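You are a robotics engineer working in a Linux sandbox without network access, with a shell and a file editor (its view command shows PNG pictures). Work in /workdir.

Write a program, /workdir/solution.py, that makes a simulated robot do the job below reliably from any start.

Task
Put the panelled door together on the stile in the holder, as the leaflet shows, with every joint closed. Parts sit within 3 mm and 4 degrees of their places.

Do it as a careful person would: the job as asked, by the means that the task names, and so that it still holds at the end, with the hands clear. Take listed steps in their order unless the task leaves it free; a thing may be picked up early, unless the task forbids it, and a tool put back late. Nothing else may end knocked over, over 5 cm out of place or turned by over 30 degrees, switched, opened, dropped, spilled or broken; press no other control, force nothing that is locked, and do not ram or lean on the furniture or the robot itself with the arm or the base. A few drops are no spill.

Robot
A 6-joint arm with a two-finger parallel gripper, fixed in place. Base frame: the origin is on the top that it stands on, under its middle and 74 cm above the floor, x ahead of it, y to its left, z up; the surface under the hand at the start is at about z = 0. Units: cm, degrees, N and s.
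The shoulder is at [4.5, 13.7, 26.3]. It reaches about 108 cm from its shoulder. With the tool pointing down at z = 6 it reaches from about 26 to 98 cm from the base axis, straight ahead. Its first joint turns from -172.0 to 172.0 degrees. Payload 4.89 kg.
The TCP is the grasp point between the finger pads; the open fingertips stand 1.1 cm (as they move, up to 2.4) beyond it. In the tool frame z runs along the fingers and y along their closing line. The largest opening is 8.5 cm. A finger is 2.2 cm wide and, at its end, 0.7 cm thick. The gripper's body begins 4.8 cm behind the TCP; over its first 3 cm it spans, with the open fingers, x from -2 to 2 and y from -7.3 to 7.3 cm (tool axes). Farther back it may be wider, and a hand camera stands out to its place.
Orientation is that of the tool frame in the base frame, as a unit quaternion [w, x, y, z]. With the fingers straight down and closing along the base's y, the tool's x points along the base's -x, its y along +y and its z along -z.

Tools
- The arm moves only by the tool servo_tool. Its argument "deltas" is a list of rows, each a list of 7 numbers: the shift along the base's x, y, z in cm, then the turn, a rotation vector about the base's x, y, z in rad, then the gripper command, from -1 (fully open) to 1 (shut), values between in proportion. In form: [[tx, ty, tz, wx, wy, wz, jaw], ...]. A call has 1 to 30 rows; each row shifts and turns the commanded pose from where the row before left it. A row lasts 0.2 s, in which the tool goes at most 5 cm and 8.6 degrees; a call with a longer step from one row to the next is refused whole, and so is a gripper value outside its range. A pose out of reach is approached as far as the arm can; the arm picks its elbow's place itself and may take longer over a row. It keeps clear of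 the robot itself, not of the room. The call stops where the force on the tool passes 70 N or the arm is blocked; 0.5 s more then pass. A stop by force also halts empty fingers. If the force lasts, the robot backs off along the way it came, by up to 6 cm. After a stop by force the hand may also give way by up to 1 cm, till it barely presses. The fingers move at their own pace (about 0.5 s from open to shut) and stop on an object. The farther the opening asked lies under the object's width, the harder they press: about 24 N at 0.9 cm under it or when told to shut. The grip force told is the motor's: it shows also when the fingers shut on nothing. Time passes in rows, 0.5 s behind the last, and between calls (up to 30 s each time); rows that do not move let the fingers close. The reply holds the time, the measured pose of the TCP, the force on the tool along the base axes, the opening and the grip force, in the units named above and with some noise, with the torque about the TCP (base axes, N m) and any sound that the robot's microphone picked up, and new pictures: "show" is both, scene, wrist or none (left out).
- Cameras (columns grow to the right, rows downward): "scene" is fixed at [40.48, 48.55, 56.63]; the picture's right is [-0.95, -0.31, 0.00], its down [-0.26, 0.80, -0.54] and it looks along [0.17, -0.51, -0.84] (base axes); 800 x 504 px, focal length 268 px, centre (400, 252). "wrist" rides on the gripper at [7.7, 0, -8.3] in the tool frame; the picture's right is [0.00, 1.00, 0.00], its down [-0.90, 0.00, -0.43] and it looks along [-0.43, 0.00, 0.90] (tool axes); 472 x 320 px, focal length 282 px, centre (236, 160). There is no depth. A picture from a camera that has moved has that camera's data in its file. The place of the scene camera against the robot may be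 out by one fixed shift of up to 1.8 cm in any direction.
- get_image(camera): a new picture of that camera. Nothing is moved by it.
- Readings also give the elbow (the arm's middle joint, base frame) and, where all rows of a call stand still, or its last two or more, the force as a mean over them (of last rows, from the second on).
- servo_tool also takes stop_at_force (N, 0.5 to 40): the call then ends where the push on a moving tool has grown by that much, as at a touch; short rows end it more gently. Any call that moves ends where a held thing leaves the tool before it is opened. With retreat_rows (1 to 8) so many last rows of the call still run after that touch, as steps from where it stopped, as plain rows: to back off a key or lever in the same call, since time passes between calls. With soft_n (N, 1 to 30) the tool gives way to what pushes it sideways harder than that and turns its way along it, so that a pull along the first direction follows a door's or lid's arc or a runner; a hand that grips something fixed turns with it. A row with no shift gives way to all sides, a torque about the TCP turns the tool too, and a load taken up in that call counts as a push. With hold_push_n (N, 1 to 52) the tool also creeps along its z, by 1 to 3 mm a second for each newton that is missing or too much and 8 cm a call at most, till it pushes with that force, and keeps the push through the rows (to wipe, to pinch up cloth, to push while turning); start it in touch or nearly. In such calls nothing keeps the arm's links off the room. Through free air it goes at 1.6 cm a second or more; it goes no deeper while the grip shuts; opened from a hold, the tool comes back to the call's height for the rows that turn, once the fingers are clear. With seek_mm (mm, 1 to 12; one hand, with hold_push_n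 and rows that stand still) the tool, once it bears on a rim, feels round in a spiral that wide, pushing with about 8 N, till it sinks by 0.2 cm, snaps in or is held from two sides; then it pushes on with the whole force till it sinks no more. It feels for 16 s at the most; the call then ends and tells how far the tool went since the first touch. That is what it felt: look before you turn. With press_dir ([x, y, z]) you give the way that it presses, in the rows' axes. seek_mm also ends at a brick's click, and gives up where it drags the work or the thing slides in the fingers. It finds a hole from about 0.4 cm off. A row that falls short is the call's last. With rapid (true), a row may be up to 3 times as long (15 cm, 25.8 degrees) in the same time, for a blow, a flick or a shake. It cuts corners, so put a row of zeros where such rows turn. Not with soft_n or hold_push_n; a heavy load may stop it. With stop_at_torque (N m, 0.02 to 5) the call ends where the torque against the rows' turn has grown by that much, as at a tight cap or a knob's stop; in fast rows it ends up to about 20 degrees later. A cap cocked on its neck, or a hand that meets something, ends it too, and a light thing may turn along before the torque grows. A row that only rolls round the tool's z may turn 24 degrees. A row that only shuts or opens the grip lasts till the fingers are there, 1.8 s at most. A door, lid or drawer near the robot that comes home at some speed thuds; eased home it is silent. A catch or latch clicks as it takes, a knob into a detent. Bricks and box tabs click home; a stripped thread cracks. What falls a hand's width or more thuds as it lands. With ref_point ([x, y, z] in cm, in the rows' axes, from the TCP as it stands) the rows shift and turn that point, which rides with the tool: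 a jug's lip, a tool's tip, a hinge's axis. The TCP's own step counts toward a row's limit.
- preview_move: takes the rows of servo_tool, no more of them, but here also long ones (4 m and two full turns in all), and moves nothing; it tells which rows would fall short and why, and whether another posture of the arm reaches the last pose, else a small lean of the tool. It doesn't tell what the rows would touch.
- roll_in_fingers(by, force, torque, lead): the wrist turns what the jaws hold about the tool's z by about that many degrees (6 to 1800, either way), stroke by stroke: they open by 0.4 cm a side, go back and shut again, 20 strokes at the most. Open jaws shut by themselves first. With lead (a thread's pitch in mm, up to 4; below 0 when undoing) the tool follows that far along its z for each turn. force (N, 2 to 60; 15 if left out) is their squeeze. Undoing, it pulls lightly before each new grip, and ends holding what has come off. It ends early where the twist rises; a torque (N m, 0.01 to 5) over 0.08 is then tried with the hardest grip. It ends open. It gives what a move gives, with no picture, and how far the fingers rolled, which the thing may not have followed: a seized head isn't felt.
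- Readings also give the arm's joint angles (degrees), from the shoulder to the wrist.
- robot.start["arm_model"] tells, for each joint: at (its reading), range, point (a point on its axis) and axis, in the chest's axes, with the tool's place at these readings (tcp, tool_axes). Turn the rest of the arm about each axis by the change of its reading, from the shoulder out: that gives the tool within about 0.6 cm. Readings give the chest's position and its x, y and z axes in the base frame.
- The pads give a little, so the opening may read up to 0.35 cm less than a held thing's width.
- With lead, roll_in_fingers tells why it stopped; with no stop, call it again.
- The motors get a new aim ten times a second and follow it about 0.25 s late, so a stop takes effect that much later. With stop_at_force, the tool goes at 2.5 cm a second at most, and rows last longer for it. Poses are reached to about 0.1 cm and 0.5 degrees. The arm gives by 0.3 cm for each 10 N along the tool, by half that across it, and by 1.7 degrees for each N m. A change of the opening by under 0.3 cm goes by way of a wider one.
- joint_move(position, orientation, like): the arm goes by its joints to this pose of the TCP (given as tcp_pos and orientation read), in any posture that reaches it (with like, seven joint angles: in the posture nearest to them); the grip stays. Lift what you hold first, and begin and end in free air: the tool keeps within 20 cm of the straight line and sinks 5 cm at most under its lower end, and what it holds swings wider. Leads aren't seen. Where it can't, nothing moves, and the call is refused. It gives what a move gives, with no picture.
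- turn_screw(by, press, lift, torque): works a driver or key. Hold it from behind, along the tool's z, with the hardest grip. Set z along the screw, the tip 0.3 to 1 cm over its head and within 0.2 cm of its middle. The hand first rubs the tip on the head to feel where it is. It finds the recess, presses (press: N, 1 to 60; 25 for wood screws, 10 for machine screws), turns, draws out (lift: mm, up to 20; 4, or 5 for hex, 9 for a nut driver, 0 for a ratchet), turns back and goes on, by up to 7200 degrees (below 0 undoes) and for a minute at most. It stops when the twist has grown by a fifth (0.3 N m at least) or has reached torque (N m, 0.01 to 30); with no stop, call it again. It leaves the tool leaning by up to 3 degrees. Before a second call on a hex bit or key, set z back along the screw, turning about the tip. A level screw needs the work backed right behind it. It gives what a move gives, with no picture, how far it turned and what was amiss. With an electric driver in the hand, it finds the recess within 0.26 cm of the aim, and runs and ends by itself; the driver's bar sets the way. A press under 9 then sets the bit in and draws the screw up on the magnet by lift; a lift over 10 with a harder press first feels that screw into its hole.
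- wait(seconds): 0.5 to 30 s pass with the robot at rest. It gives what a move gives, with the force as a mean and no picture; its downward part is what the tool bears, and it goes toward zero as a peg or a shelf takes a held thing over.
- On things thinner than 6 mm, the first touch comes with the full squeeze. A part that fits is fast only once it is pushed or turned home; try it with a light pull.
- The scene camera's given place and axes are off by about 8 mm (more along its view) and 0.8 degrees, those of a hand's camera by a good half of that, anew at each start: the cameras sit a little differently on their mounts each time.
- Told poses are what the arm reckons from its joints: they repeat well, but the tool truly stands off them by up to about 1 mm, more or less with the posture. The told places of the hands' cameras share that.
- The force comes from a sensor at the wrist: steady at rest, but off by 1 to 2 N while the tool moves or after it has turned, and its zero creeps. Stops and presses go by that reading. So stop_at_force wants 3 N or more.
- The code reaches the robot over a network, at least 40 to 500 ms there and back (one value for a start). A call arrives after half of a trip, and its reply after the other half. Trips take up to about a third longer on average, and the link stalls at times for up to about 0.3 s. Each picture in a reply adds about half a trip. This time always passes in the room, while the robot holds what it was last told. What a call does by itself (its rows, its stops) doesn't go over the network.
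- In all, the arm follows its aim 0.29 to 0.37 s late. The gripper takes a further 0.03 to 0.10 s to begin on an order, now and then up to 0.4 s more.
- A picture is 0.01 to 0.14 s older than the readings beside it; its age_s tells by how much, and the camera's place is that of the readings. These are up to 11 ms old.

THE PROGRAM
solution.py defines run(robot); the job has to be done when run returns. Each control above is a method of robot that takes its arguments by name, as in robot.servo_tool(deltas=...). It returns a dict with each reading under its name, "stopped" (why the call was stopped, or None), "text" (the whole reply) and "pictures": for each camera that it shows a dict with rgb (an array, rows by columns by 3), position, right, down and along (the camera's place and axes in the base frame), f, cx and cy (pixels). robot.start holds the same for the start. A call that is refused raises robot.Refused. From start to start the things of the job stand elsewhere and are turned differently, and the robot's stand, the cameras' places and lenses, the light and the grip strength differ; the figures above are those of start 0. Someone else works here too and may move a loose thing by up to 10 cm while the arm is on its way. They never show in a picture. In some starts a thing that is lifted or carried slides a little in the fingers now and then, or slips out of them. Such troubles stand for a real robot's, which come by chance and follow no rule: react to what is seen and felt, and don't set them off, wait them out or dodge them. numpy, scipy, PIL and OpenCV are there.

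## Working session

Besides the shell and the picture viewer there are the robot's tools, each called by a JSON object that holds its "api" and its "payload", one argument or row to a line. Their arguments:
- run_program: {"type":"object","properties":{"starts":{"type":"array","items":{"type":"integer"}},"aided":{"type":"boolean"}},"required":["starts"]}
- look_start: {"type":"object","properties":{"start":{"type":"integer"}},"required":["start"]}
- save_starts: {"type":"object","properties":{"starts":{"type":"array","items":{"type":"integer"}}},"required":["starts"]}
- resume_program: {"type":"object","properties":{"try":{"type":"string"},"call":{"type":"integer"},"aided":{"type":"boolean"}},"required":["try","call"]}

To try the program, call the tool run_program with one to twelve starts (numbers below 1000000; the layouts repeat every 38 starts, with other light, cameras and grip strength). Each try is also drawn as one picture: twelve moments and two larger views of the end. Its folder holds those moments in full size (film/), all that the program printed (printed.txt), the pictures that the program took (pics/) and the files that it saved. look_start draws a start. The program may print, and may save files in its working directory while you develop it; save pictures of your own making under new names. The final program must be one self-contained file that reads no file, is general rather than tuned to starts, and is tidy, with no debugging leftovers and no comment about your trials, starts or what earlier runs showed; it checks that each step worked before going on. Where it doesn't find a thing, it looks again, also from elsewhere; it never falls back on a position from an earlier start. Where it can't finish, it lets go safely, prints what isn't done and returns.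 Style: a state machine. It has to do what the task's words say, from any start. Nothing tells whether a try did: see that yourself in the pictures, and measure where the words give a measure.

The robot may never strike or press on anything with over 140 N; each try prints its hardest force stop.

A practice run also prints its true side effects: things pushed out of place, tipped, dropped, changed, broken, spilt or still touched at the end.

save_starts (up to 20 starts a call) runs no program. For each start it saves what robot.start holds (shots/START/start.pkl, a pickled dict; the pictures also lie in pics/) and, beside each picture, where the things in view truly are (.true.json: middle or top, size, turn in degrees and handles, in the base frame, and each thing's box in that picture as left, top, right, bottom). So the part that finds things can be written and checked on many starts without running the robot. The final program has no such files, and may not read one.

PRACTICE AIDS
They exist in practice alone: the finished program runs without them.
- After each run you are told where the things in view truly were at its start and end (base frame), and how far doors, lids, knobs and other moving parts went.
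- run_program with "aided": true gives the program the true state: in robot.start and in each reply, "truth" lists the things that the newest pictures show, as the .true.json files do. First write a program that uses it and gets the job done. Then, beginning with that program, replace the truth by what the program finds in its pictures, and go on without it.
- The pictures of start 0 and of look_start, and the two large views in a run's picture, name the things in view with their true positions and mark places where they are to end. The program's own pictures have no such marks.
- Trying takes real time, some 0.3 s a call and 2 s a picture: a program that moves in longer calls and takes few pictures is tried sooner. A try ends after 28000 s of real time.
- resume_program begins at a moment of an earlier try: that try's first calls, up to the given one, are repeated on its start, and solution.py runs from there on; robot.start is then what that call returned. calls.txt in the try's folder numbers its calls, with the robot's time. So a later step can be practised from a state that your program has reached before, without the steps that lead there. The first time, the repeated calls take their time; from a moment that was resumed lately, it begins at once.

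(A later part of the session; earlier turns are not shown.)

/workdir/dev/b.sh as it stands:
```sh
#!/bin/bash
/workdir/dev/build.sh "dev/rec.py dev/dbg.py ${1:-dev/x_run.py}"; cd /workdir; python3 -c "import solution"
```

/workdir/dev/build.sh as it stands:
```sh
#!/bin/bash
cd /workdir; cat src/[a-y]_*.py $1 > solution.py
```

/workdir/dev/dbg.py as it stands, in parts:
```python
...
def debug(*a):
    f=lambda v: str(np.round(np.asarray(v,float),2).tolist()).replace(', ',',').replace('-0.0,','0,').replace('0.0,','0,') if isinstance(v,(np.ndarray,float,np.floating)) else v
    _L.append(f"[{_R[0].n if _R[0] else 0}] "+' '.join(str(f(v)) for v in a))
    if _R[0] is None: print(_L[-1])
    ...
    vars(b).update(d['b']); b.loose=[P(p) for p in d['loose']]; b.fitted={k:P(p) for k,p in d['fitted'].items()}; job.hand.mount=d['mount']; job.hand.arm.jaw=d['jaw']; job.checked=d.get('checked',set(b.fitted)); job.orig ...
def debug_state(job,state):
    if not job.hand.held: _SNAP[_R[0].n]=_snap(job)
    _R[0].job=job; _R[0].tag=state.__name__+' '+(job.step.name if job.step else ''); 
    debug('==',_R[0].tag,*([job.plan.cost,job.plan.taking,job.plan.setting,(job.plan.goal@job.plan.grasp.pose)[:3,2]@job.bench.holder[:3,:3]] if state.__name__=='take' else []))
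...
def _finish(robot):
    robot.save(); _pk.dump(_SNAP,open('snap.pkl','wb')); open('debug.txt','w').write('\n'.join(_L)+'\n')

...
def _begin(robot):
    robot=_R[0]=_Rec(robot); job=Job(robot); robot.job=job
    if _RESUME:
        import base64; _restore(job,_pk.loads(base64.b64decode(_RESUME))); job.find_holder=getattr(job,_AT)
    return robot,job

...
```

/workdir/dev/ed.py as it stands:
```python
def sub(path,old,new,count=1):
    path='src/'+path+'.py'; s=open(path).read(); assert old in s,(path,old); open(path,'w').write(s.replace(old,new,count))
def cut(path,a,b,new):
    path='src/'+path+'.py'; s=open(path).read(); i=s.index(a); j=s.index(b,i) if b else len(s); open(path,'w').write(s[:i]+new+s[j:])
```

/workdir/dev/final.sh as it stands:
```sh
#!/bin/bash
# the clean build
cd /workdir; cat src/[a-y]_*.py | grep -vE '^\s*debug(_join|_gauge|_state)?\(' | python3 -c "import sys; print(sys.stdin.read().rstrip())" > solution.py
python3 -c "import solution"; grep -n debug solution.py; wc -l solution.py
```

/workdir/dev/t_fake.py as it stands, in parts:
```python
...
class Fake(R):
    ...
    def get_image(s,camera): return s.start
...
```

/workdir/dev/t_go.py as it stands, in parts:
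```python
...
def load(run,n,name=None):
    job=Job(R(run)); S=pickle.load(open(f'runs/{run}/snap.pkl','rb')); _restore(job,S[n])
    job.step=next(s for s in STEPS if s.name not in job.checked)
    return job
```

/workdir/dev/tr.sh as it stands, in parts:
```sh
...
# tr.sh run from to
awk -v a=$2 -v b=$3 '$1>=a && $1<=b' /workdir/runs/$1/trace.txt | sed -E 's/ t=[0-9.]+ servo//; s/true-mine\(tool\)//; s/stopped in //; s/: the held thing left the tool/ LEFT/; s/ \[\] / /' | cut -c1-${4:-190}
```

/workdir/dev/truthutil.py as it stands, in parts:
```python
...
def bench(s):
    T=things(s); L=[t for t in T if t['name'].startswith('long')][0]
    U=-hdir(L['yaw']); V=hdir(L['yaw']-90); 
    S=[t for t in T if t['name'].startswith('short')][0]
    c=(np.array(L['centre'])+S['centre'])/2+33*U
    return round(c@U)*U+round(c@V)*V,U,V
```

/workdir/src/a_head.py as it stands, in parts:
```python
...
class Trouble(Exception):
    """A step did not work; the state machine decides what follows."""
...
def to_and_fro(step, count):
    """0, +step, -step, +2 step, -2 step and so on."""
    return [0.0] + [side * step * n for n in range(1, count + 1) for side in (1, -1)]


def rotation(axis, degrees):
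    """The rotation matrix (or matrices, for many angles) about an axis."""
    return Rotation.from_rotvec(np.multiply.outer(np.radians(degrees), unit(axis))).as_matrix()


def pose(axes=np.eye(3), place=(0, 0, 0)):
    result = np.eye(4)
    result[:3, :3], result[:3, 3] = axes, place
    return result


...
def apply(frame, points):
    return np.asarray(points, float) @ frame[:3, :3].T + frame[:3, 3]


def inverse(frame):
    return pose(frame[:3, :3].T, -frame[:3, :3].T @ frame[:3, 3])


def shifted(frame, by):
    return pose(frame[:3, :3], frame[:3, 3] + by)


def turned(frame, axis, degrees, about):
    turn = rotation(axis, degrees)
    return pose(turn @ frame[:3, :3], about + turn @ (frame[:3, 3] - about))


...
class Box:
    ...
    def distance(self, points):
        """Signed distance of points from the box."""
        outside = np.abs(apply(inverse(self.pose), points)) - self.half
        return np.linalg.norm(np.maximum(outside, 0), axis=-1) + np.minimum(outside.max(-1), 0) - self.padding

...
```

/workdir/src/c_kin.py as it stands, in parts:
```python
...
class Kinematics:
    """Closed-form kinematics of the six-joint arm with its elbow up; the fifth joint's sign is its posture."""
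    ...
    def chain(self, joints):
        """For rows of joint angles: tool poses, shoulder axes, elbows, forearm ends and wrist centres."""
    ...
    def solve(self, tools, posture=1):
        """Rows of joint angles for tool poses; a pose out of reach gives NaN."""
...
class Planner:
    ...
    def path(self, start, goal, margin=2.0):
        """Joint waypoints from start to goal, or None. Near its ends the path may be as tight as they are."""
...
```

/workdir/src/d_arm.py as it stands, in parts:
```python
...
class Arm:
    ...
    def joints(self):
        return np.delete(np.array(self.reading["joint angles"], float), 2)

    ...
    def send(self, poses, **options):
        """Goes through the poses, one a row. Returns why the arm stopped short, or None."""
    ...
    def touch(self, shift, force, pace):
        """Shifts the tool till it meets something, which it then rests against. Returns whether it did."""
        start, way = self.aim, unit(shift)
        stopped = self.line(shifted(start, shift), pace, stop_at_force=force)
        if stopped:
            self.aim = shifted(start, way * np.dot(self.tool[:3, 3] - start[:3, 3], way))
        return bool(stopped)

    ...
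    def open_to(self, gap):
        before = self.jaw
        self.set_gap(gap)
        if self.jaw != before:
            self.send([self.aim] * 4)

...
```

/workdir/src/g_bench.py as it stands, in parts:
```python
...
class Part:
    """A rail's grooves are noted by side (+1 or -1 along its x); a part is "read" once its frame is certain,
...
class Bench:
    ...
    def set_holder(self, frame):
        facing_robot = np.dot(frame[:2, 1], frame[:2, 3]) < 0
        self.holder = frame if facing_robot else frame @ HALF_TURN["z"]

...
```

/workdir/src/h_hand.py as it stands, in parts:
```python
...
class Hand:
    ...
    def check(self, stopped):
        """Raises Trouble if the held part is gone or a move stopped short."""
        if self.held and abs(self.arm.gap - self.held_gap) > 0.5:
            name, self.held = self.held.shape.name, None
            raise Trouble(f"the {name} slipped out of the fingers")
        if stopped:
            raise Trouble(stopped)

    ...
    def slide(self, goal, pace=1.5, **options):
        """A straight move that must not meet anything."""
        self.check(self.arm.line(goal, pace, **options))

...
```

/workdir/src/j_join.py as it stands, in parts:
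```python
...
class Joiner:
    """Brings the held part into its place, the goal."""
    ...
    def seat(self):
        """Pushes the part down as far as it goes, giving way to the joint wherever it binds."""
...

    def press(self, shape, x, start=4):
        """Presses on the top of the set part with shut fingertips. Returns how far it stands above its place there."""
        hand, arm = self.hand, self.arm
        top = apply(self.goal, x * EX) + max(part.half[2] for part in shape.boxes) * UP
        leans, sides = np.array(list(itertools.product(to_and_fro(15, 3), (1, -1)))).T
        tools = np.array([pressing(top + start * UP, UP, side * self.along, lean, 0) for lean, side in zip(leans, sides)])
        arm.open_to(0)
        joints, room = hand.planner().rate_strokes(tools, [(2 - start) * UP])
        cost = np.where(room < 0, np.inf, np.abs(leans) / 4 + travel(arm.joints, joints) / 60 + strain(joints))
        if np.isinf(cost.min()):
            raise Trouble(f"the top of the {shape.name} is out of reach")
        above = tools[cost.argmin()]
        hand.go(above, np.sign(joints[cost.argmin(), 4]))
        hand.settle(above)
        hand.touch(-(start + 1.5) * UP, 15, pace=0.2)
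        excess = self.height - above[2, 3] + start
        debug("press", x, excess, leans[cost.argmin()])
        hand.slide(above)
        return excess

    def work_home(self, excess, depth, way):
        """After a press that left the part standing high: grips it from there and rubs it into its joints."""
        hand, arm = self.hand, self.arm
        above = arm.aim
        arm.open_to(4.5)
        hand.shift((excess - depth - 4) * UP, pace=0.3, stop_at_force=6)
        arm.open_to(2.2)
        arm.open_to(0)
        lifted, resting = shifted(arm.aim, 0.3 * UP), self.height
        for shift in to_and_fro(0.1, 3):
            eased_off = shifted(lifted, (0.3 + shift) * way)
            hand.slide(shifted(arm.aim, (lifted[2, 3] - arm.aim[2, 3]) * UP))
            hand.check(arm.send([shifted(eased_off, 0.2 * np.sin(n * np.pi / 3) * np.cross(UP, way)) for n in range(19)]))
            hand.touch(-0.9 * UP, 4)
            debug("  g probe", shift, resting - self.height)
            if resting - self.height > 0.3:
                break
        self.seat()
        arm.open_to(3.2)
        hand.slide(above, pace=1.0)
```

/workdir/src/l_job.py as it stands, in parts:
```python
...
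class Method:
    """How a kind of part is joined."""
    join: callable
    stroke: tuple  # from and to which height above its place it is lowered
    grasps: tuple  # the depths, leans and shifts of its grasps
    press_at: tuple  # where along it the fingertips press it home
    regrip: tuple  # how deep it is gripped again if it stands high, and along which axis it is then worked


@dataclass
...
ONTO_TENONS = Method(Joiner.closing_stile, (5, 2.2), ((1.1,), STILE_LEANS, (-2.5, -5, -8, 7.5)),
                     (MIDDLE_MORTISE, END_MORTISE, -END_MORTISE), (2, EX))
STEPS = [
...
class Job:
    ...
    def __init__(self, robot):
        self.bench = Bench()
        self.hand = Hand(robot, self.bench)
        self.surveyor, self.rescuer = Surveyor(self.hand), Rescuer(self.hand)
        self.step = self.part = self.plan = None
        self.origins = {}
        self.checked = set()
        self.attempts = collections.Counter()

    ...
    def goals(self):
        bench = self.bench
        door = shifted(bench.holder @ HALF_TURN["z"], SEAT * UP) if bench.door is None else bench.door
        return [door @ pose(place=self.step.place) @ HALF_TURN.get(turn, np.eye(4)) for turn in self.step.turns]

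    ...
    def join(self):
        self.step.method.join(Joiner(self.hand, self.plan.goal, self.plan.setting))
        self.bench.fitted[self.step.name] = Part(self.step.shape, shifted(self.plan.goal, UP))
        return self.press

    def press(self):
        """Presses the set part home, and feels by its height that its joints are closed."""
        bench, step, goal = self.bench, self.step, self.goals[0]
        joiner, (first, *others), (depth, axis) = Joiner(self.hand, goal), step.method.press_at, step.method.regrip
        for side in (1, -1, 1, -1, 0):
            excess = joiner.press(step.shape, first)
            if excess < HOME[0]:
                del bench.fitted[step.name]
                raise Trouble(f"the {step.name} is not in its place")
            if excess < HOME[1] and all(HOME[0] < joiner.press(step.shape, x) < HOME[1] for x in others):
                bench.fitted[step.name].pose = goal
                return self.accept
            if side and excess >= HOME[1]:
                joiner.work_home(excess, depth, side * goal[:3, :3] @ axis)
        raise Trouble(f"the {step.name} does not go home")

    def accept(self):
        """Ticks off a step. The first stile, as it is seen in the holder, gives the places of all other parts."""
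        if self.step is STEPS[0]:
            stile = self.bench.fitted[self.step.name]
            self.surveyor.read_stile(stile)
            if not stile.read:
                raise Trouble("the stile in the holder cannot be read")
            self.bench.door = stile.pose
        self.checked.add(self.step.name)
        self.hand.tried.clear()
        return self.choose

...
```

```bash
cd /workdir && grep -H "held thing left" runs/0{32,40,46,53}_start*/trace.txt | sed -E 's/runs\/|_start|\/trace.txt//g; s/ t=[0-9.]+ servo//; s/F=.* g=/g=/; s/: the held.*//' | cut -c1-130
```

```text
03210:94 30 [] p=[57.08,0.49,11.15] g=0.0/24.8 ['stopped in row 23
03212:354 30 [] p=[52.1,1.59,33.71] g=0.0/22.7 ['heard: thud,thud','stopped in row 20
0326:50 30 [] p=[29.69,70.99,10.13] g=0.0/24.7 ['stopped in row 3
0328:378 30 [] p=[52.38,1.93,34.31] g=0.0/26.7 ['heard: thud','stopped in row 20
04017:165 25 [] p=[24.82,83.82,13.17] g=0.0/23.1 ['heard: thud','stopped in row 9
04018:205 30 [] p=[63.22,23.88,10.38] g=0.0/17.1 ['stopped in row 1
04018:367 18 [] p=[46.58,-6.44,29.02] g=0.0/20.4 ['heard: thud','stopped in row 13
04018:829 5 [] p=[35.39,10.27,5.19] g=0.0/21.4 ['stopped in row 5
04021:446 30 [] p=[15.53,37.37,17.55] g=0.0/23.2 ['heard: thud','stopped in row 13
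0403:567 5 [] p=[52.93,-16.16,5.18] g=0.0/16.2 ['stopped in row 5
0403:594 30 [] p=[53.55,-0.95,13.89] g=0.0/17.4 ['stopped in row 12
04627:331 23 [] p=[25.35,14.39,20.26] g=0.0/16.4 ['stopped in row 3
04630:172 30 [] p=[90.48,-21.22,18.58] g=0.0/16.0 ['stopped in row 9
04630:201 30 [] p=[89.6,-23.49,24.25] g=0.0/15.2 ['heard: thud','stopped in row 11
04630:543 24 [] p=[51.99,-14.19,18.24] g=0.0/14.2 ['heard: thud','stopped in row 17
04630:571 30 [] p=[53.48,-7.81,12.96] g=0.0/14.0 ['stopped in row 12
04631:419 4 [] p=[15.29,53.79,6.57] g=0.0/21.6 ['stopped in row 3
053100:452 29 [] p=[15.17,39.98,13.85] g=0.0/15.6 ['heard: thud','stopped in row 12
```

{"api": "resume_program", "payload": {
  "try": "052_start100",
  "call": 167,
  "aided": true
}}

```text
start 100: the program ran to its end; ended at 364 s after 1 calls; force stops 0; side effects: none; picture: runs/055_start100/film.png
truly, at the start (base frame, cm): door stile middle [18.4, 40.0, 1.0], turned -73.0 degrees; end rail middle [28.3, 71.9, 1.0], turned -80.0 degrees; end rail middle [26.7, 92.1, 1.0], turned -66.0 degrees; twin-grooved rail middle [23.8, 81.2, 1.0], turned -92.0 degrees; long walnut panel middle [34.5, 14.0, 8.6], turned -90.0 degrees; short walnut panel middle [25.5, 14.0, 8.6], turned -90.0 degrees; door stile middle [39.5, 43.5, 2.0], turned 76.0 degrees
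truly, at the end (base frame, cm): door stile middle [18.4, 40.0, 1.0], turned -73.0 degrees; end rail middle [36.6, 73.9, 1.0], turned 4.0 degrees; end rail middle [26.7, 92.1, 1.0], turned -66.0 degrees; twin-grooved rail middle [29.9, 43.4, 11.2], turned -90.0 degrees; short walnut panel middle [25.5, 14.0, 8.6], turned -90.0 degrees; door stile middle [30.0, 46.9, 3.2], turned -90.0 degrees; leaflet middle [49.2, 84.6, 13.3], turned -90.0 degrees
clock: 363.7
tcp_pos: [34.31, 69.04, 27.7]
orientation: [-0.287, 0.816, -0.344, 0.366]
wrist_force: [-0.6, -1.4, 0.1]
moment: [0.11, -0.05, 0.19]
finger_gap: 0.0
gripper_force: 16.1
joint angles: [69.9, 36.8, 0.0, 93.4, 170.3, 132.3, -80.4]
elbow: [14.09, 24.2, 60.28]
joints allow a turn about the tool's z of: [250.0, -90.0]
chest position: [0.01, 0.02, 26.3]
chest axes: [[1.0, -0.0001, 0.0], [0.0001, 1.0, 0.0], [0.0, 0.0, 1.0]]
heard: thud
stopped in row 14: the held thing left the tool; the commanded pose is now the measured one
door stile [18.4, 40.0, 1.0] -73.0 90
end rail [36.6, 73.9, 1.0] 4.0 90
end rail [26.7, 92.1, 1.0] -66.0 90
twin-grooved rail [29.9, 43.4, 11.2] -90.0 0
short walnut panel [25.5, 14.0, 8.6] -90.0 0
door stile [30.0, 46.9, 3.2] -90.0 0
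leaflet [49.2, 84.6, 13.3] -90.0 0
```

```bash
cd /workdir && python3 -c "
import pickle
L=pickle.load(open('runs/053_start100/log.pkl','rb'))
p=None
for e in L['log']:
    for t in e['truth'] or []:
        if t['name']=='leaflet' and (t['centre'],t['yaw'])!=p: p=(t['centre'],t['yaw']); print(e['n'],p)
"; grep -c leant runs/053_start100/trace.txt;  cat > solution.py <<'E'
def run(robot):
    s=robot.start
    print(s['text'][:200])
    r=robot.get_image(camera='wrist')
    for t in r['truth']: print(t['name'],t['centre'],t['yaw'],t['tilt'])
E
```

```text
8 ([49.0, 84.6, 13.3], -91.0)
0
```

{"api": "resume_program", "payload": {
  "try": "052_start100",
  "call": 197,
  "aided": true
}}

```text
start 100: the program ran to its end; ended at 437 s after 1 calls; force stops 0; side effects: door rail is still touched; picture: runs/056_start100/film.png
truly, at the start (base frame, cm): door stile middle [18.4, 40.0, 1.0], turned -73.0 degrees; end rail middle [28.3, 71.9, 1.0], turned -80.0 degrees; end rail middle [26.7, 92.1, 1.0], turned -66.0 degrees; twin-grooved rail middle [23.8, 81.2, 1.0], turned -92.0 degrees; long walnut panel middle [34.5, 14.0, 8.6], turned -90.0 degrees; short walnut panel middle [25.5, 14.0, 8.6], turned -90.0 degrees; door stile middle [39.5, 43.5, 2.0], turned 76.0 degrees
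truly, at the end (base frame, cm): door stile middle [18.4, 40.0, 1.0], turned -73.0 degrees; end rail middle [36.6, 73.9, 1.0], turned 4.0 degrees; end rail middle [55.0, 57.5, 47.0], turned 117.0 degrees; twin-grooved rail middle [29.9, 43.4, 11.2], turned -90.0 degrees; long walnut panel middle [34.5, 14.0, 8.6], turned -90.0 degrees; short walnut panel middle [25.5, 14.0, 8.6], turned -90.0 degrees; door stile middle [30.0, 46.9, 3.2], turned -90.0 degrees
clock: 436.4
tcp_pos: [53.5, 57.11, 47.75]
orientation: [0.476, -0.317, 0.811, -0.122]
wrist_force: [-0.2, -1.4, 0.8]
moment: [0.04, 0.12, 0.3]
finger_gap: 3.99
gripper_force: 29.8
joint angles: [51.0
door stile [18.4, 40.0, 1.0] -73.0 90
end rail [36.6, 73.9, 1.0] 4.0 90
end rail [55.0, 57.5, 47.0] 117.0 31
twin-grooved rail [29.9, 43.4, 11.2] -90.0 0
```

```bash
cd /workdir; cat src/c_kin.py | sed -n 70,186p
```

```text
        pitch = np.arctan2(-posture * along[:, 0], -posture * along[:, 2])
        out = np.sqrt(radius ** 2 - self.offset ** 2) - self.link * np.cos(pitch)
        up = centre[:, 2] + self.link * np.sin(pitch)
        cosine = (out ** 2 + up ** 2 - self.upper ** 2 - self.fore ** 2) / (2 * self.upper * self.fore)
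        third = np.arccos(np.clip(cosine, -1, 1))
        second = np.arctan2(out, up) - np.arctan2(self.fore * np.sin(third), self.upper + self.fore * np.cos(third))
        unrolled = swing @ rotation(EY, np.degrees(pitch)) @ rotation(EX, 90 - np.degrees(fifth)) @ HAND_DOWN
        roll = unrolled.transpose(0, 2, 1) @ axes
        sixth = np.arctan2(roll[:, 1, 0], roll[:, 0, 0])
        joints = np.degrees(np.c_[first, second, third, second + third - pitch, fifth, sixth])
        joints = (joints - self.low) % 360 + self.low
        joints[(joints > self.high).any(1) | (np.abs(joints[:, 4]) < STRAIGHT_WRIST)] = np.nan
        return joints


class Planner:
    """Clearances and joint paths for one opening of the hand, one load and one set of obstacles."""

    def __init__(self, kinematics, obstacles, gap, load=()):
        self.kinematics = kinematics
        self.obstacles = obstacles
        self.spheres = np.vstack([hand_spheres(gap)] + [part.spheres() for part in load])

    def gaps(self, joints):
        """For rows of joint angles, the arm's distances from each obstacle and from each part of the robot itself."""
        tools, across, elbow, wrist, centre = self.kinematics.chain(joints)
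        origin, offset = self.kinematics.origin, across * self.kinematics.offset
        hand = np.einsum("nij,kj->nki", tools[:, :3, :3], self.spheres[:, :3]) + tools[:, None, :3, 3]
        link = centre - wrist - offset
        knuckles = np.stack([wrist + offset * t for t in (-0.17, 0.15, 0.55)]
                            + [wrist + offset + link * t for t in (-0.23, 0.15, 0.55)], 1)
        forearm = np.stack([elbow + (wrist - elbow) * t for t in np.linspace(0, 0.88, 8)], 1)
        upper = np.stack([origin + offset + (elbow - origin) * t for t in np.linspace(0, 1, 9)], 1)
        ends = np.concatenate([hand, knuckles], 1)
        end_radii = np.r_[self.spheres[:, 3], np.full(6, 4.7)]
        points = np.concatenate([ends, forearm, wrist[:, None], upper[:, 3:]], 1)
        radii = np.r_[end_radii, 9, np.full(7, 6.0), 7.1, np.full(6, 8.5)]
        gaps = [(thing.distance(points) - radii).min(1) for thing in self.obstacles]
        gaps += [(thing.distance(ends) - end_radii).min(1) for thing in STAND]
        gaps.append((STAND[2].distance(np.concatenate([forearm, upper], 1)) - 7).min(1))
        for limb, radius, chosen in ((upper, 8.9, slice(None)), (forearm, 6.5, slice(len(self.spheres))),
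                                     (np.concatenate([forearm, knuckles[:, :3]], 1), 7.2, FINGER_SPHERES)):
            apart = np.linalg.norm(ends[:, chosen, None] - limb[:, None], axis=-1).min(2)
            gaps.append((apart - end_radii[chosen] - radius).min(1))
        gaps.append(np.einsum("ni,ni->n", centre - origin, np.cross(across, UP)) - 5)
        return np.column_stack(gaps)

    def clearance(self, joints):
        """The least distance from anything, for rows of joint angles; very low where they are NaN."""
        result, valid = np.full(len(joints), -99.0), ~np.isnan(joints[:, 0])
        if valid.any():
            result[valid] = self.gaps(joints[valid]).min(1)
        return result

    def rate(self, tools, posture=1):
        """Joint angles and clearances for tool poses."""
        joints = self.kinematics.solve(tools, posture)
        return joints, self.clearance(joints)

    def rate_strokes(self, tools, strokes, posture=1):
        """Like rate, with the least clearance on straight moves from each pose; tries the other posture if need be."""
        joints, least = self.rate(tools, posture)
        strokes = [np.broadcast_to(stroke, (len(tools), 3)) for stroke in strokes]
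        for stroke in strokes:
            before = joints
            for share in (0.2, 0.5, 1.0):
                moved = tools.copy()
                moved[:, :3, 3] += share * stroke
                after = self.kinematics.solve(moved, posture)
                after[(least < -1) | (np.abs(after - before).max(1) > 45)] = np.nan
                before, least = after, np.minimum(least, self.clearance(after))
        tight = least < 0
        if posture > 0 and tight.any():
            joints[tight], least[tight] = self.rate_strokes(tools[tight], [stroke[tight] for stroke in strokes], -1)
        return joints, least

    def path(self, start, goal, margin=2.0):
        """Joint waypoints from start to goal, or None. Near its ends the path may be as tight as they are."""
        tight = np.minimum(self.gaps([start, goal]) - 0.3, margin)

        def free(a, b):
            joints = np.linspace(a, b, 3 + int(np.abs(b - a).max() / 2))
            away = np.abs(joints - np.array([[start], [goal]])).max(2, keepdims=True)
            return (self.gaps(joints) >= np.minimum((tight[:, None] + 0.04 * away).min(0), margin)).all()

        def raised(end):
            tool = self.kinematics.chain(end)[0][0]
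            lifts = self.kinematics.solve([shifted(tool, UP * height) for height in (6, 14, 24)], np.sign(end[4]))
            return [end] + [lift for lift in lifts if np.abs(lift - end).max() < 90 and free(end, lift)]

        if free(start, goal):
            return [start, goal]
        pairs = list(itertools.product(raised(start), raised(goal)))
        random = np.random.default_rng(0)
        vias = start + (goal - start) * random.random((400, 6)) + random.normal(0, 20, (400, 6))
        vias = np.clip(vias, self.kinematics.low, self.kinematics.high)
        vias = vias[(self.clearance(vias) > margin) & (np.abs(vias[:, 4]) > STRAIGHT_WRIST)]
        routes = [[start, a, b, goal] for a, b in pairs]
        routes += [[start, a, via, b, goal] for via, (a, b) in zip(vias, itertools.cycle(pairs))]
        routes.sort(key=lambda route: travel(route[:-1], route[1:]).sum())
        for route in routes:
            if all(free(a, b) for a, b in zip(route[1:-2], route[2:-1])):
                return route
        return None


def strain(joints):
    """A cost for rows of joint angles: the unusual posture and wrist joints near their ends count."""
    fifth, sixth = np.abs(joints[:, 4:]).T
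    return 6 * (joints[:, 4] < 0) + np.maximum(fifth - 155, 0) / 3 + np.maximum(sixth - 165, 0)


def travel(a, b):
    """A measure of the way between joint angles, in which the large joints count most."""
    return np.linalg.norm((np.asarray(b) - a) * [1, 1, 0.8, 0.5, 0.5, 0.25], axis=-1)
```

```bash
cd /workdir; dev/b.sh; cat > /tmp/t.py <<'E'
import sys; sys.path.insert(0,'.')
from solution import *
import pickle
st=pickle.load(open('runs/053_start100/log.pkl','rb'))['start']
K=Kinematics(st)
T=lambda p,q: pose(Rotation.from_quat(np.roll(q,-1)).as_matrix(),p)
A=T([53.5,57.11,47.75],[0.476,-0.317,0.811,-0.122]); B=T([31.61,34.2,18.55],[0.395,0.003,0.919,0.009])
a,b=K.solve([A,B],1); print(a,b)
G=K.chain(b+(b-a)*0.09)[0][0]; print(G)
hold=inverse(G)@pose(rotation(UP,90),G[:3,3]+1.7*G[:3,2])
mid=RAIL.at(pose(rotation(UP,90),[30,43.4,11.2]))
for s in np.linspace(0,1.09,13):
    t=K.chain(a+(b-a)*s)[0][0]; P=apply(t@hold,RAIL.filling[:,:3])
    print(round(s,2),t[:3,3].round(1),P[P[:,2].argmin()].round(1),min((m.distance(P)-RAIL.filling[:,3]).min() for m in mid).round(1))
E
python3 /tmp/t.py
```

```text
[ 51.03054251  22.07110557  87.41745094 159.44944731 126.53126065
  -9.15177886] [ 53.99368873  15.95941759 146.25464917 194.69624157 125.3541429
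  43.7596332 ]
[[-6.98821879e-01  5.11140691e-02  7.13467121e-01  2.91863830e+01]
 [ 7.64024835e-02  9.97071254e-01  3.40220042e-03  3.12348942e+01]
 [-7.11203657e-01  5.68881921e-02 -7.00680449e-01  1.72570789e+01]
 [ 0.00000000e+00  0.00000000e+00  0.00000000e+00  1.00000000e+00]]
0.0 [53.5 57.1 47.8] [57.4 54.7 40. ] 35.3
0.09 [52.1 56.  44.3] [55.8 53.8 36.3] 31.7
0.18 [50.6 54.7 40.9] [53.9 52.8 32.8] 28.1
0.27 [48.9 53.1 37.6] [52.  51.5 29.3] 24.5
0.36 [47.1 51.4 34.5] [49.9 50.  26.1] 21.0
0.45 [45.2 49.4 31.6] [47.7 48.3 23.1] 17.5
0.55 [43.1 47.3 28.9] [45.4 46.5 20.2] 14.1
0.64 [41.  45.  26.3] [43.  44.5 17.6] 11.0
0.73 [38.7 42.5 24. ] [40.6 42.3 15.2] 8.3
0.82 [36.4 39.9 22. ] [38.1 39.9 13.1] 5.8
0.91 [34.  37.1 20.1] [35.5 37.4 11.3] 4.4
1.0 [31.6 34.2 18.6] [33.  34.8  9.7] 5.5
1.09 [29.2 31.2 17.3] [30.4 30.4  8.4] 8.2
```

```bash
cd /workdir; cp -r src src_bak_053; cat dev/ed.py; python3 - <<'E'
exec(open('dev/ed.py').read())
sub('j_join','''    def work_home(self, excess, depth, way):
        """After a press that left the part standing high: grips it from there and rubs it into its joints."""
''','''    def work_home(self, excess, slant, depth, way):
        """After a press that left the part standing high: grips it from there, levels it and rubs it into its joints."""
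''')
sub('j_join','''        lifted, resting = shifted(arm.aim, 0.3 * UP), self.height
''','''        lifted, resting = shifted(arm.aim, 0.3 * UP), self.height
        lifted = turned(lifted, np.cross(UP, self.goal[:3, 0]), slant, lifted[:3, 3])
        hand.slide(lifted, pace=0.05)
        debug_pose(self, "levelled")
''')
sub('j_join','''            debug("  g probe", shift, resting - self.height)
''','''            debug("  g probe", shift, resting - self.height)
            debug_pose(self, "probed")
''')
sub('l_job','''        joiner, (first, *others), (depth, axis) = Joiner(self.hand, goal), step.method.press_at, step.method.regrip
        for side in (1, -1, 1, -1, 0):
            excess = joiner.press(step.shape, first)
''','''        joiner, (first, *others), (depth, axis) = Joiner(self.hand, goal), step.method.press_at, step.method.regrip
        for side in (1, -1, 1, -1, 0):
            excess = joiner.press(step.shape, first)
            debug_pose(joiner, "pressed")
''')
sub('l_job','''                joiner.work_home(excess, depth, side * goal[:3, :3] @ axis)
''','''                slant = 0
                if others:
                    far = joiner.press(step.shape, others[-1], force=3)
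                    excess = joiner.press(step.shape, first, force=3)
                    slant = np.degrees((excess - far) / (first - others[-1]))
                joiner.work_home(excess, slant, depth, side * goal[:3, :3] @ axis)
''')
sub('j_join','def press(self, shape, x, start=4):','def press(self, shape, x, start=4, force=15):')
sub('j_join','hand.touch(-(start + 1.5) * UP, 15, pace=0.2)','hand.touch(-(start + 1.5) * UP, force, pace=0.2)')
E
sed -i 's/debug(_join|_gauge|_state)?/debug(_[a-z]+)?/' dev/final.sh
cat >> dev/dbg.py <<'E'
_POSES=False; _LIMIT=2700
def debug_pose(j,tag):
    if not _POSES: return
    T=_R[0].get_image(camera='scene')['truth']; D=j.hand.bench.door
    debug('  ',tag,*[f"{t['name'][:2]}{apply(inverse(D),t['centre']).round(2).tolist()}t{t['tilt']}".replace(', ',',') for t in T if t['centre'][2]>9 and t['name'][:2] in('do','en','tw')])
E
python3 - <<'E'
s=open('/workdir/dev/dbg.py').read()
s=s.replace("def debug_state(job,state):\n","class _Over(Exception): pass\ndef debug_state(job,state):\n    if _R[0].last['clock']-_R[0].start['clock']>_LIMIT: raise _Over()\n")
open('/workdir/dev/dbg.py','w').write(s)
E
cat > dev/x_run.py <<'E'
def run(robot):
    robot,job=_begin(robot)
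    try: job.run()
    except _Over: print('practice time limit')
    finally: _finish(robot)
E
cat dev/x_drop.py
cat > dev/x_101.py <<'E'
def run(robot):
    global _POSES,_LIMIT
    _POSES=True; _LIMIT=1
    robot,job=_begin(robot); b=job.bench
    b.door=pose(rotation(UP,-135),[47.42,12.05,3.2]); b.set_holder(shifted(b.door,-3.2*UP)); b.surveyed=True
    b.leaflet=pose(rotation(UP,-138),[83.8,12.1,0])
    for s in STEPS:
        job.step=s; b.fitted[s.name]=Part(s.shape,job.goals[0]); job.checked.add(s.name)
    job.checked.remove(s.name); job.hand.arm.jaw=1.0
    try: debug_pose(Joiner(job.hand,job.goals[0]),'start'); print(job.press())
    except Trouble as e: print(e)
    finally: _finish(robot)
E
dev/b.sh dev/x_101.py; sed -i 's/for side in (1, -1, 1, -1, 0)/for side in (1, 0)/' solution.py
```

```text
def sub(path,old,new,count=1):
    path='src/'+path+'.py'; s=open(path).read(); assert old in s,(path,old); open(path,'w').write(s.replace(old,new,count))
def cut(path,a,b,new):
    path='src/'+path+'.py'; s=open(path).read(); i=s.index(a); j=s.index(b,i) if b else len(s); open(path,'w').write(s[:i]+new+s[j:])
class _Dropper:
    """practice only: opens the fingers once at a random moment of a carry"""
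    def __init__(s, robot, names):
        s._r=robot; s.start=robot.start; s.Refused=robot.Refused
        s.rng=np.random.default_rng(int(abs(np.asarray(robot.start['pictures']['scene']['rgb'],float).sum())) % 99991 if robot.start.get('pictures') else _SEED)
        s.left={n:int(s.rng.integers(3,30)) for n in names(s.rng)}; s.job=None
    def __getattr__(s,name): return getattr(s._r,name)
    def servo_tool(s,deltas,**k):
        j=s.job
        if j and j.hand.held and j.step.name in s.left and not k:
            for i,row in enumerate(deltas):
                if np.linalg.norm(row[:3])>0.3 or np.linalg.norm(row[3:6])>0.03: s.left[j.step.name]-=1
                if s.left[j.step.name]<=0:
                    del s.left[j.step.name]; jaw=1-2*(j.hand.held_gap+1.0)/FULL_GAP
                    rows=(deltas[i:i+2]+[[0]*7]*5)[:5]
                    r=s._r.servo_tool(deltas=deltas[:i][-25:]+[[*x[:6],jaw] for x in rows]) if i<=25 else (s._r.servo_tool(deltas=deltas[:i]),s._r.servo_tool(deltas=[[*x[:6],jaw] for x in rows]))[1]
                    r=s._r.servo_tool(deltas=[[0]*6+[1]]*3); debug('EVENT injected drop at',apply(inverse(j.bench.holder),r['tcp_pos']),r['finger_gap'])
                    r['stopped']='the held thing left the tool'; return r
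        return s._r.servo_tool(deltas=deltas,**k)
_SEED=1
def _NAMES(rng):
    names=[s.name for s in STEPS]
    return [names[0],names[rng.integers(1,4)],names[rng.integers(4,6)]]+[names[6]]*int(rng.random()<0.5)
def run(robot):
    d=_Dropper(robot,_NAMES); robot,job=_begin(d); d.job=job
    try: job.run()
    finally: _finish(robot)
```

{"api": "resume_program", "payload": {
  "try": "052_start101",
  "call": 640,
  "aided": true
}}

```text
start 101: the program ran to its end; ended at 1616 s after 66 calls; force stops 0; side effects: none; picture: runs/057_start101/film.png
truly, at the start (base frame, cm): door stile middle [38.9, 21.6, 1.0], turned -120.0 degrees; end rail middle [67.2, 28.1, 1.0], turned -134.0 degrees; end rail middle [80.7, 40.3, 1.0], turned -111.0 degrees; twin-grooved rail middle [70.4, 37.5, 1.0], turned -136.0 degrees; long walnut panel middle [27.2, -14.5, 8.6], turned -135.0 degrees; short walnut panel middle [20.9, -8.1, 8.6], turned -135.0 degrees; door stile middle [55.2, 8.3, 2.0], turned -144.0 degrees
truly, at the end (base frame, cm): door stile middle [47.6, 12.2, 20.4], turned 45.0 degrees; end rail middle [36.6, 1.2, 11.2], turned 45.0 degrees; end rail middle [58.3, 23.0, 11.2], turned -135.0 degrees; twin-grooved rail middle [45.0, 9.6, 11.2], turned 45.0 degrees; long walnut panel middle [51.6, 16.3, 11.2], turned -135.0 degrees; short walnut panel middle [40.8, 5.4, 11.2], turned 45.0 degrees; door stile middle [47.4, 12.1, 3.2], turned -135.0 degrees; leaflet middle [83.8, 12.1, 13.3], turned -138.0 degrees
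the closing stile does not go home
```

```bash
cd /workdir; cat runs/057_start101/debug.txt | cut -c1-200
```

```text
[1]    start do[-0.23,0.02,17.2]t180 en[15.32,0.02,8.0]t179 en[-15.51,0.02,8.0]t0 tw[3.44,0.02,8.0]t0
[6] press 3.5 1.16 0.0
[8]    pressed do[-0.23,0.02,17.2]t180 en[15.32,0.02,8.0]t179 en[-15.51,0.02,8.0]t0 tw[3.44,0.02,8.0]t0
[13] press -15.5 1.17 0.0
[19] press 3.5 1.17 0.0
[26]    levelled do[-0.3,-0.05,17.4]t180 en[15.32,0.02,8.0]t179 en[-15.51,0.02,8.0]t0 tw[3.44,0.02,8.0]t0
[29]   g probe 0.0 0.0
[30]    probed do[0.05,0.02,17.2]t180 en[15.46,0.02,8.0]t180 en[-15.51,0.02,8.0]t0 tw[3.44,0.02,8.0]t0
[33]   g probe 0.1 0.0
[34]    probed do[0.12,-0.05,17.2]t180 en[15.46,0.02,8.0]t180 en[-15.44,-0.05,8.0]t1 tw[3.44,0.02,8.0]t0
[37]   g probe -0.1 0.01
[38]    probed do[-0.09,0.02,17.2]t180 en[15.46,0.02,8.0]t180 en[-15.51,0.02,8.0]t0 tw[3.44,0.02,8.0]t0
[41]   g probe 0.2 -0.01
[42]    probed do[0.19,0.02,17.2]t180 en[15.46,0.02,8.0]t180 en[-15.44,-0.05,8.0]t1 tw[3.44,0.02,8.0]t0
[45]   g probe -0.2 0.0
[46]    probed do[-0.16,-0.05,17.2]t180 en[15.46,0.02,8.0]t180 en[-15.51,0.02,8.0]t0 tw[3.44,0.02,8.0]t0
[49]   g probe 0.3 -0.02
[50]    probed do[0.26,-0.05,17.2]t180 en[15.46,0.02,8.0]t180 en[-15.44,-0.05,8.0]t1 tw[3.51,-0.05,8.0]t0
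[53]   g probe -0.3 0.01
[54]    probed do[-0.23,0.02,17.2]t180 en[15.32,0.02,8.0]t179 en[-15.44,-0.05,8.0]t0 tw[3.44,0.02,8.0]t0
[56] seat 0 off [-3.49,-0.06,3.65] [-0.4,-0.03,-179.82] true [0.23,-0.02,1.2] 180
[64] press 3.5 1.16 0.0
[66]    pressed do[-0.23,0.02,17.2]t180 en[15.32,0.02,8.0]t179 en[-15.44,-0.05,8.0]t0 tw[3.44,0.02,8.0]t0
```

```bash
cd /workdir; python3 - <<'E'
exec(open('dev/ed.py').read())
cut('j_join','    def work_home(',None,'''    def work_home(self, excess, slant, aside, depth, axis):
        """After a press that left the part standing high, aslant or aside: grips it from there, sets it right,
        and feels to and fro for the spot where it drops into its joints."""
        hand, arm, way = self.hand, self.arm, self.goal[:3, :3] @ axis
        above = arm.aim
        arm.open_to(4.5)
        hand.shift((excess - depth - 4) * UP, pace=0.3, stop_at_force=6)
        arm.open_to(2.2)
        arm.open_to(0)
        lifted, resting = shifted(arm.aim, 0.3 * UP - aside * way), self.height
        lifted = turned(lifted, np.cross(UP, self.goal[:3, 0]), slant, lifted[:3, 3])
        hand.shift(0.3 * UP)
        hand.slide(lifted, pace=0.05)
        debug_pose(self, "levelled")
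        for shift in to_and_fro(0.045, 5) + [0.02]:
            eased_off = shifted(lifted, shift * way)
            wiggle = [shifted(eased_off, 0.2 * np.sin(n * np.pi / 3) * np.cross(UP, way)) for n in range(13)]
            hand.check(arm.send([shifted(arm.aim, (lifted[2, 3] - arm.aim[2, 3]) * UP)] * 3 + wiggle))
            hand.touch(-0.9 * UP, 4)
            debug("  g probe", shift, resting - self.height)
            debug_pose(self, "probed")
            if resting - self.height > 0.3:
                break
        self.seat()
        arm.open_to(3.2)
        hand.slide(above, pace=1.0)


''')
cut('l_job','    def press(self):','    def accept(self):','''    def press(self):
        """Presses the set part home, and feels by its height that its joints are closed."""
        bench, step, goal = self.bench, self.step, self.goals[0]
        joiner, (first, *others) = Joiner(self.hand, goal), step.method.press_at
        for attempt in range(4):
            excess = joiner.press(step.shape, first)
            debug_pose(joiner, "pressed")
            if excess < HOME[0]:
                del bench.fitted[step.name]
                raise Trouble(f"the {step.name} is not in its place")
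            if excess < HOME[1] and all(HOME[0] < joiner.press(step.shape, x) < HOME[1] for x in others):
                bench.fitted[step.name].pose = goal
                return self.accept
            if attempt < 3 and excess >= HOME[1]:
                slant = joiner.slant(step.shape, others[-1], first) if attempt and others else 0
                aside, self.aside = self.aside, 0
                joiner.work_home(excess, slant, aside, *step.method.regrip)
        raise Trouble(f"the {step.name} does not go home")

''')
sub('j_join','    def work_home(','''    def slant(self, shape, start, end):
        """By how many degrees the top of the set part rises from one point along it to another."""
        low, high = (self.press(shape, x, force=3) for x in (start, end))
        return np.degrees((high - low) / (end - start))

    def work_home(''')
sub('l_job','''        self.bench.fitted[self.step.name] = Part(self.step.shape, shifted(self.plan.goal, UP))
''','''        self.bench.fitted[self.step.name] = Part(self.step.shape, shifted(self.plan.goal, UP))
        self.aside = self.step.method.aside
''')
sub('l_job','''and along which axis it is then worked
''','''and along which axis it is then worked
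    aside: float = 0.0  # how far along that axis from its place the joining leaves it
''')
sub('l_job','(MIDDLE_MORTISE, END_MORTISE, -END_MORTISE), (2, EX))','(MIDDLE_MORTISE, END_MORTISE, -END_MORTISE), (2, EX), -0.25)')
sub('l_job','''        self.origins = {}
''','''        self.aside = 0.0
        self.origins = {}
''')
E
cat > dev/x_101.py <<'E'
_MODE=0
def run(robot):
    global _POSES,_LIMIT
    _POSES=True; _LIMIT=1
    robot,job=_begin(robot); b=job.bench
    b.door=pose(rotation(UP,-135),[47.42,12.05,3.2]); b.set_holder(shifted(b.door,-3.2*UP)); b.surveyed=True
    b.leaflet=pose(rotation(UP,-138),[83.8,12.1,0])
    for s in STEPS:
        job.step=s; b.fitted[s.name]=Part(s.shape,job.goals[0]); job.checked.add(s.name)
    job.checked.remove(s.name); job.hand.arm.jaw=1.0; job.aside=-0.25
    try:
        if _MODE:
            j=Joiner(job.hand,job.goals[0]); h=job.hand; a=h.arm; above=a.aim; way=job.goals[0][:3,0]
            a.open_to(4.5); h.shift(-4.8*UP,pace=0.3); a.open_to(2.2); a.open_to(0)
            h.shift(0.3*UP); h.shift(0.7*way); h.touch(-0.9*UP,4); debug_pose(j,'right')
            h.shift(-1.0*way,pace=0.05); debug_pose(j,'left'); h.slide(turned(a.aim,np.cross(UP,way),-2.9,a.aim[:3,3]),pace=0.05); debug_pose(j,'turned')
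            a.open_to(3.2); h.slide(above); job.aside=0; debug_pose(j,'released')
        print(job.press())
    except Trouble as e: print(e)
    finally: _finish(robot)
E
dev/b.sh dev/x_101.py
```

```text
(no output)
```

{"api": "resume_program", "payload": {
  "try": "052_start101",
  "call": 640,
  "aided": true
}}

```text
start 101: the program ran to its end; ended at 1907 s after 196 calls; force stops 0; side effects: none; picture: runs/058_start101/film.png
truly, at the start (base frame, cm): door stile middle [38.9, 21.6, 1.0], turned -120.0 degrees; end rail middle [67.2, 28.1, 1.0], turned -134.0 degrees; end rail middle [80.7, 40.3, 1.0], turned -111.0 degrees; twin-grooved rail middle [70.4, 37.5, 1.0], turned -136.0 degrees; long walnut panel middle [27.2, -14.5, 8.6], turned -135.0 degrees; short walnut panel middle [20.9, -8.1, 8.6], turned -135.0 degrees; door stile middle [55.2, 8.3, 2.0], turned -144.0 degrees
truly, at the end (base frame, cm): door stile middle [47.6, 12.2, 20.3], turned 45.0 degrees; end rail middle [36.5, 1.1, 11.2], turned 45.0 degrees; end rail middle [58.4, 23.1, 11.2], turned -135.0 degrees; twin-grooved rail middle [45.0, 9.6, 11.2], turned 45.0 degrees; long walnut panel middle [51.7, 16.4, 11.2], turned -135.0 degrees; short walnut panel middle [40.8, 5.5, 11.2], turned 45.0 degrees; door stile middle [47.4, 12.1, 3.2], turned -135.0 degrees; leaflet middle [83.8, 12.1, 13.3], turned -138.0 degrees
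the closing stile does not go home
```

```bash
cd /workdir; cat runs/058_start101/debug.txt | cut -c1-200
```

```text
[5] press 3.5 1.16 0.0
[7]    pressed do[-0.23,0.02,17.2]t180 en[15.32,0.02,8.0]t179 en[-15.51,0.02,8.0]t0 tw[3.44,0.02,8.0]t0
[14]    levelled do[-0.02,-0.05,17.4]t180 en[15.46,0.02,8.0]t180 en[-15.51,0.02,8.0]t0 tw[3.44,0.02,8.0]t0
[16]   g probe 0.0 0.0
[17]    probed do[0.05,0.02,17.2]t180 en[15.46,0.02,8.0]t180 en[-15.51,0.02,8.0]t0 tw[3.44,0.02,8.0]t0
[19]   g probe 0.04 0.02
[20]    probed do[0.05,0.02,17.2]t180 en[15.46,0.02,8.0]t180 en[-15.51,0.02,8.0]t1 tw[3.44,0.02,8.0]t0
[22]   g probe -0.04 -0.01
[23]    probed do[-0.02,0.09,17.2]t180 en[15.46,0.02,8.0]t180 en[-15.51,0.02,8.0]t0 tw[3.44,0.02,8.0]t0
[25]   g probe 0.09 0.01
[26]    probed do[0.05,0.02,17.2]t180 en[15.46,0.02,8.0]t180 en[-15.51,0.02,8.0]t0 tw[3.44,0.02,8.0]t0
[28]   g probe -0.09 0.01
[29]    probed do[-0.02,0.09,17.2]t180 en[15.46,0.02,8.0]t180 en[-15.51,0.02,8.0]t1 tw[3.44,0.02,8.0]t0
[31]   g probe 0.14 0.01
[32]    probed do[0.19,0.02,17.2]t180 en[15.46,0.02,8.0]t180 en[-15.51,0.02,8.0]t1 tw[3.44,0.02,8.0]t0
[34]   g probe -0.14 0.01
[35]    probed do[-0.09,0.02,17.2]t180 en[15.46,0.02,8.0]t180 en[-15.51,0.02,8.0]t0 tw[3.44,0.02,8.0]t0
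[37]   g probe 0.18 0.02
[38]    probed do[0.19,0.02,17.2]t180 en[15.46,0.02,8.0]t180 en[-15.37,0.02,8.0]t1 tw[3.44,0.02,8.0]t0
[40]   g probe -0.18 0.01
[41]    probed do[-0.09,0.02,17.2]t180 en[15.46,0.02,8.0]t180 en[-15.51,0.02,8.0]t0 tw[3.44,0.02,8.0]t0
[43]   g probe 0.22 0.01
[44]    probed do[0.26,0.09,17.2]t180 en[15.46,0.02,8.0]t180 en[-15.37,0.02,8.0]t1 tw[3.59,0.02,8.0]t0
[46]   g probe -0.22 0.0
[47]    probed do[-0.23,0.02,17.2]t180 en[15.39,-0.05,8.0]t179 en[-15.51,0.02,8.0]t0 tw[3.51,-0.05,8.0]t0
[49]   g probe 0.02 -0.01
[50]    probed do[0.05,0.02,17.2]t180 en[15.46,0.02,8.0]t180 en[-15.51,0.02,8.0]t0 tw[3.51,-0.05,8.0]t0
[52] seat 0 off [-3.83,-0.1,3.67] [0,0,179.67] true [-0.05,-0.02,1.2] 180
[60] press 3.5 1.21 0.0
[62]    pressed do[-0.09,0.02,17.1]t178 en[15.46,0.02,8.0]t180 en[-15.51,0.02,8.0]t0 tw[3.44,0.02,8.0]t0
[67] press -15.5 0.41 0.0
[73] press 3.5 1.27 0.0
[81]    levelled do[-0.16,-0.05,17.5]t180 en[15.39,-0.05,8.0]t179 en[-15.51,0.02,8.0]t0 tw[3.51,-0.05,8.0]t0
[83]   g probe 0.0 0.08
[84]    probed do[-0.23,0.02,17.2]t180 en[15.39,-0.05,8.0]t179 en[-15.51,0.02,8.0]t0 tw[3.44,0.02,8.0]t0
[86]   g probe 0.04 0.06
[87]    probed do[-0.16,-0.05,17.2]t180 en[15.39,-0.05,8.0]t179 en[-15.51,0.02,8.0]t0 tw[3.44,0.02,8.0]t0
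[89]   g probe -0.04 0.07
[90]    probed do[-0.3,-0.05,17.2]t180 en[15.32,0.02,8.0]t179 en[-15.51,0.02,8.0]t0 tw[3.44,0.02,8.0]t0
[92]   g probe 0.09 0.07
[93]    probed do[-0.16,-0.05,17.2]t180 en[15.46,0.02,8.0]t180 en[-15.51,0.02,8.0]t0 tw[3.44,0.02,8.0]t0
[95]   g probe -0.09 0.07
[96]    probed do[-0.3,-0.05,17.2]t180 en[15.32,0.02,8.0]t179 en[-15.51,0.02,8.0]t0 tw[3.44,0.02,8.0]t0
[98]   g probe 0.14 0.06
[99]    probed do[-0.02,-0.05,17.2]t180 en[15.46,0.02,8.0]t180 en[-15.51,0.02,8.0]t0 tw[3.44,0.02,8.0]t0
[101]   g probe -0.14 0.07
[102]    probed do[-0.37,0.02,17.2]t180 en[15.32,0.02,8.0]t179 en[-15.51,0.02,8.0]t0 tw[3.44,0.02,8.0]t0
[104]   g probe 0.18 0.09
[105]    probed do[-0.02,-0.05,17.2]t180 en[15.46,0.02,8.0]t180 en[-15.58,-0.05,8.0]t0 tw[3.44,0.02,8.0]t0
[107]   g probe -0.18 0.03
[108]    probed do[-0.37,0.02,17.2]t180 en[15.32,0.02,8.1]t179 en[-15.51,0.02,8.0]t0 tw[3.44,0.02,8.0]t0
[110]   g probe 0.22 0.07
[111]    probed do[-0.02,-0.05,17.2]t180 en[15.46,0.02,8.0]t180 en[-15.51,0.02,8.0]t0 tw[3.44,0.02,8.0]t0
[113]   g probe -0.22 0.05
[114]    probed do[-0.45,-0.05,17.2]t180 en[15.32,0.02,8.1]t178 en[-15.58,-0.05,8.0]t0 tw[3.37,-0.05,8.0]t1
[116]   g probe 0.02 0.06
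[117]    probed do[-0.23,0.02,17.2]t180 en[15.39,-0.05,8.0]t179 en[-15.58,-0.05,8.0]t0 tw[3.44,0.02,8.0]t0
[119] seat 0 off [-3.53,-0.05,3.55] [4.51,0.08,-179.87] true [0.23,-0.02,1.2] 180
[127] press 3.5 1.19 0.0
[129]    pressed do[-0.23,0.02,17.2]t180 en[15.39,-0.05,8.0]t179 en[-15.58,-0.05,8.0]t0 tw[3.44,0.02,8.0]t0
[134] press -15.5 1.18 0.0
[140] press 3.5 1.15 0.0
[148]    levelled do[-0.23,0.02,17.4]t180 en[15.39,-0.05,8.0]t179 en[-15.51,0.02,8.0]t0 tw[3.44,0.02,8.0]t0
[150]   g probe 0.0 0.0
[151]    probed do[-0.23,0.02,17.2]t180 en[15.39,-0.05,8.0]t179 en[-15.51,0.02,8.0]t0 tw[3.44,0.02,8.0]t0
[153]   g probe 0.04 0.01
[154]    probed do[-0.16,0.09,17.2]t180 en[15.39,-0.05,8.0]t179 en[-15.51,0.02,8.0]t0 tw[3.44,0.02,8.0]t0
[156]   g probe -0.04 0.0
[157]    probed do[-0.23,0.02,17.2]t180 en[15.39,-0.05,8.0]t179 en[-15.51,0.02,8.0]t0 tw[3.44,0.02,8.0]t0
[159]   g probe 0.09 -0.02
[160]    probed do[-0.09,0.02,17.2]t180 en[15.46,0.02,8.0]t180 en[-15.51,0.02,8.0]t0 tw[3.44,0.02,8.0]t0
[162]   g probe -0.09 0.01
[163]    probed do[-0.3,0.09,17.2]t180 en[15.32,0.02,8.0]t179 en[-15.51,0.02,8.0]t0 tw[3.44,0.02,8.0]t0
[165]   g probe 0.14 0.0
[166]    probed do[-0.09,0.02,17.2]t180 en[15.46,0.02,8.0]t180 en[-15.51,0.02,8.0]t0 tw[3.44,0.02,8.0]t0
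[168]   g probe -0.14 0.0
[169]    probed do[-0.23,0.02,17.2]t180 en[15.39,-0.05,8.0]t179 en[-15.51,0.02,8.0]t0 tw[3.44,0.02,8.0]t0
[171]   g probe 0.18 0.02
[172]    probed do[0.05,0.02,17.2]t180 en[15.46,0.02,8.0]t180 en[-15.51,0.02,8.0]t0 tw[3.44,0.02,8.0]t0
[174]   g probe -0.18 0.01
[175]    probed do[-0.37,0.02,17.2]t180 en[15.32,0.02,8.0]t179 en[-15.51,0.02,8.0]t0 tw[3.44,0.02,8.0]t0
[177]   g probe 0.22 0.01
[178]    probed do[0.05,0.02,17.2]t180 en[15.46,0.02,8.0]t180 en[-15.51,0.02,8.0]t0 tw[3.44,0.02,8.0]t0
[180]   g probe -0.22 0.0
[181]    probed do[-0.37,0.02,17.2]t180 en[15.32,0.02,8.0]t179 en[-15.51,0.02,8.0]t0 tw[3.44,0.02,8.0]t0
[183]   g probe 0.02 0.0
[184]    probed do[-0.16,0.09,17.2]t180 en[15.39,-0.05,8.0]t180 en[-15.51,0.02,8.0]t0 tw[3.44,0.02,8.0]t0
[186] seat 0 off [-3.58,0,3.74] [0.1,-0.23,179.56] true [0.16,0.05,1.2] 180
[194] press 3.5 1.23 0.0
[196]    pressed do[-0.23,0.02,17.1]t177 en[15.46,0.02,8.0]t180 en[-15.58,-0.05,8.0]t0 tw[3.44,0.02,8.0]t0
```

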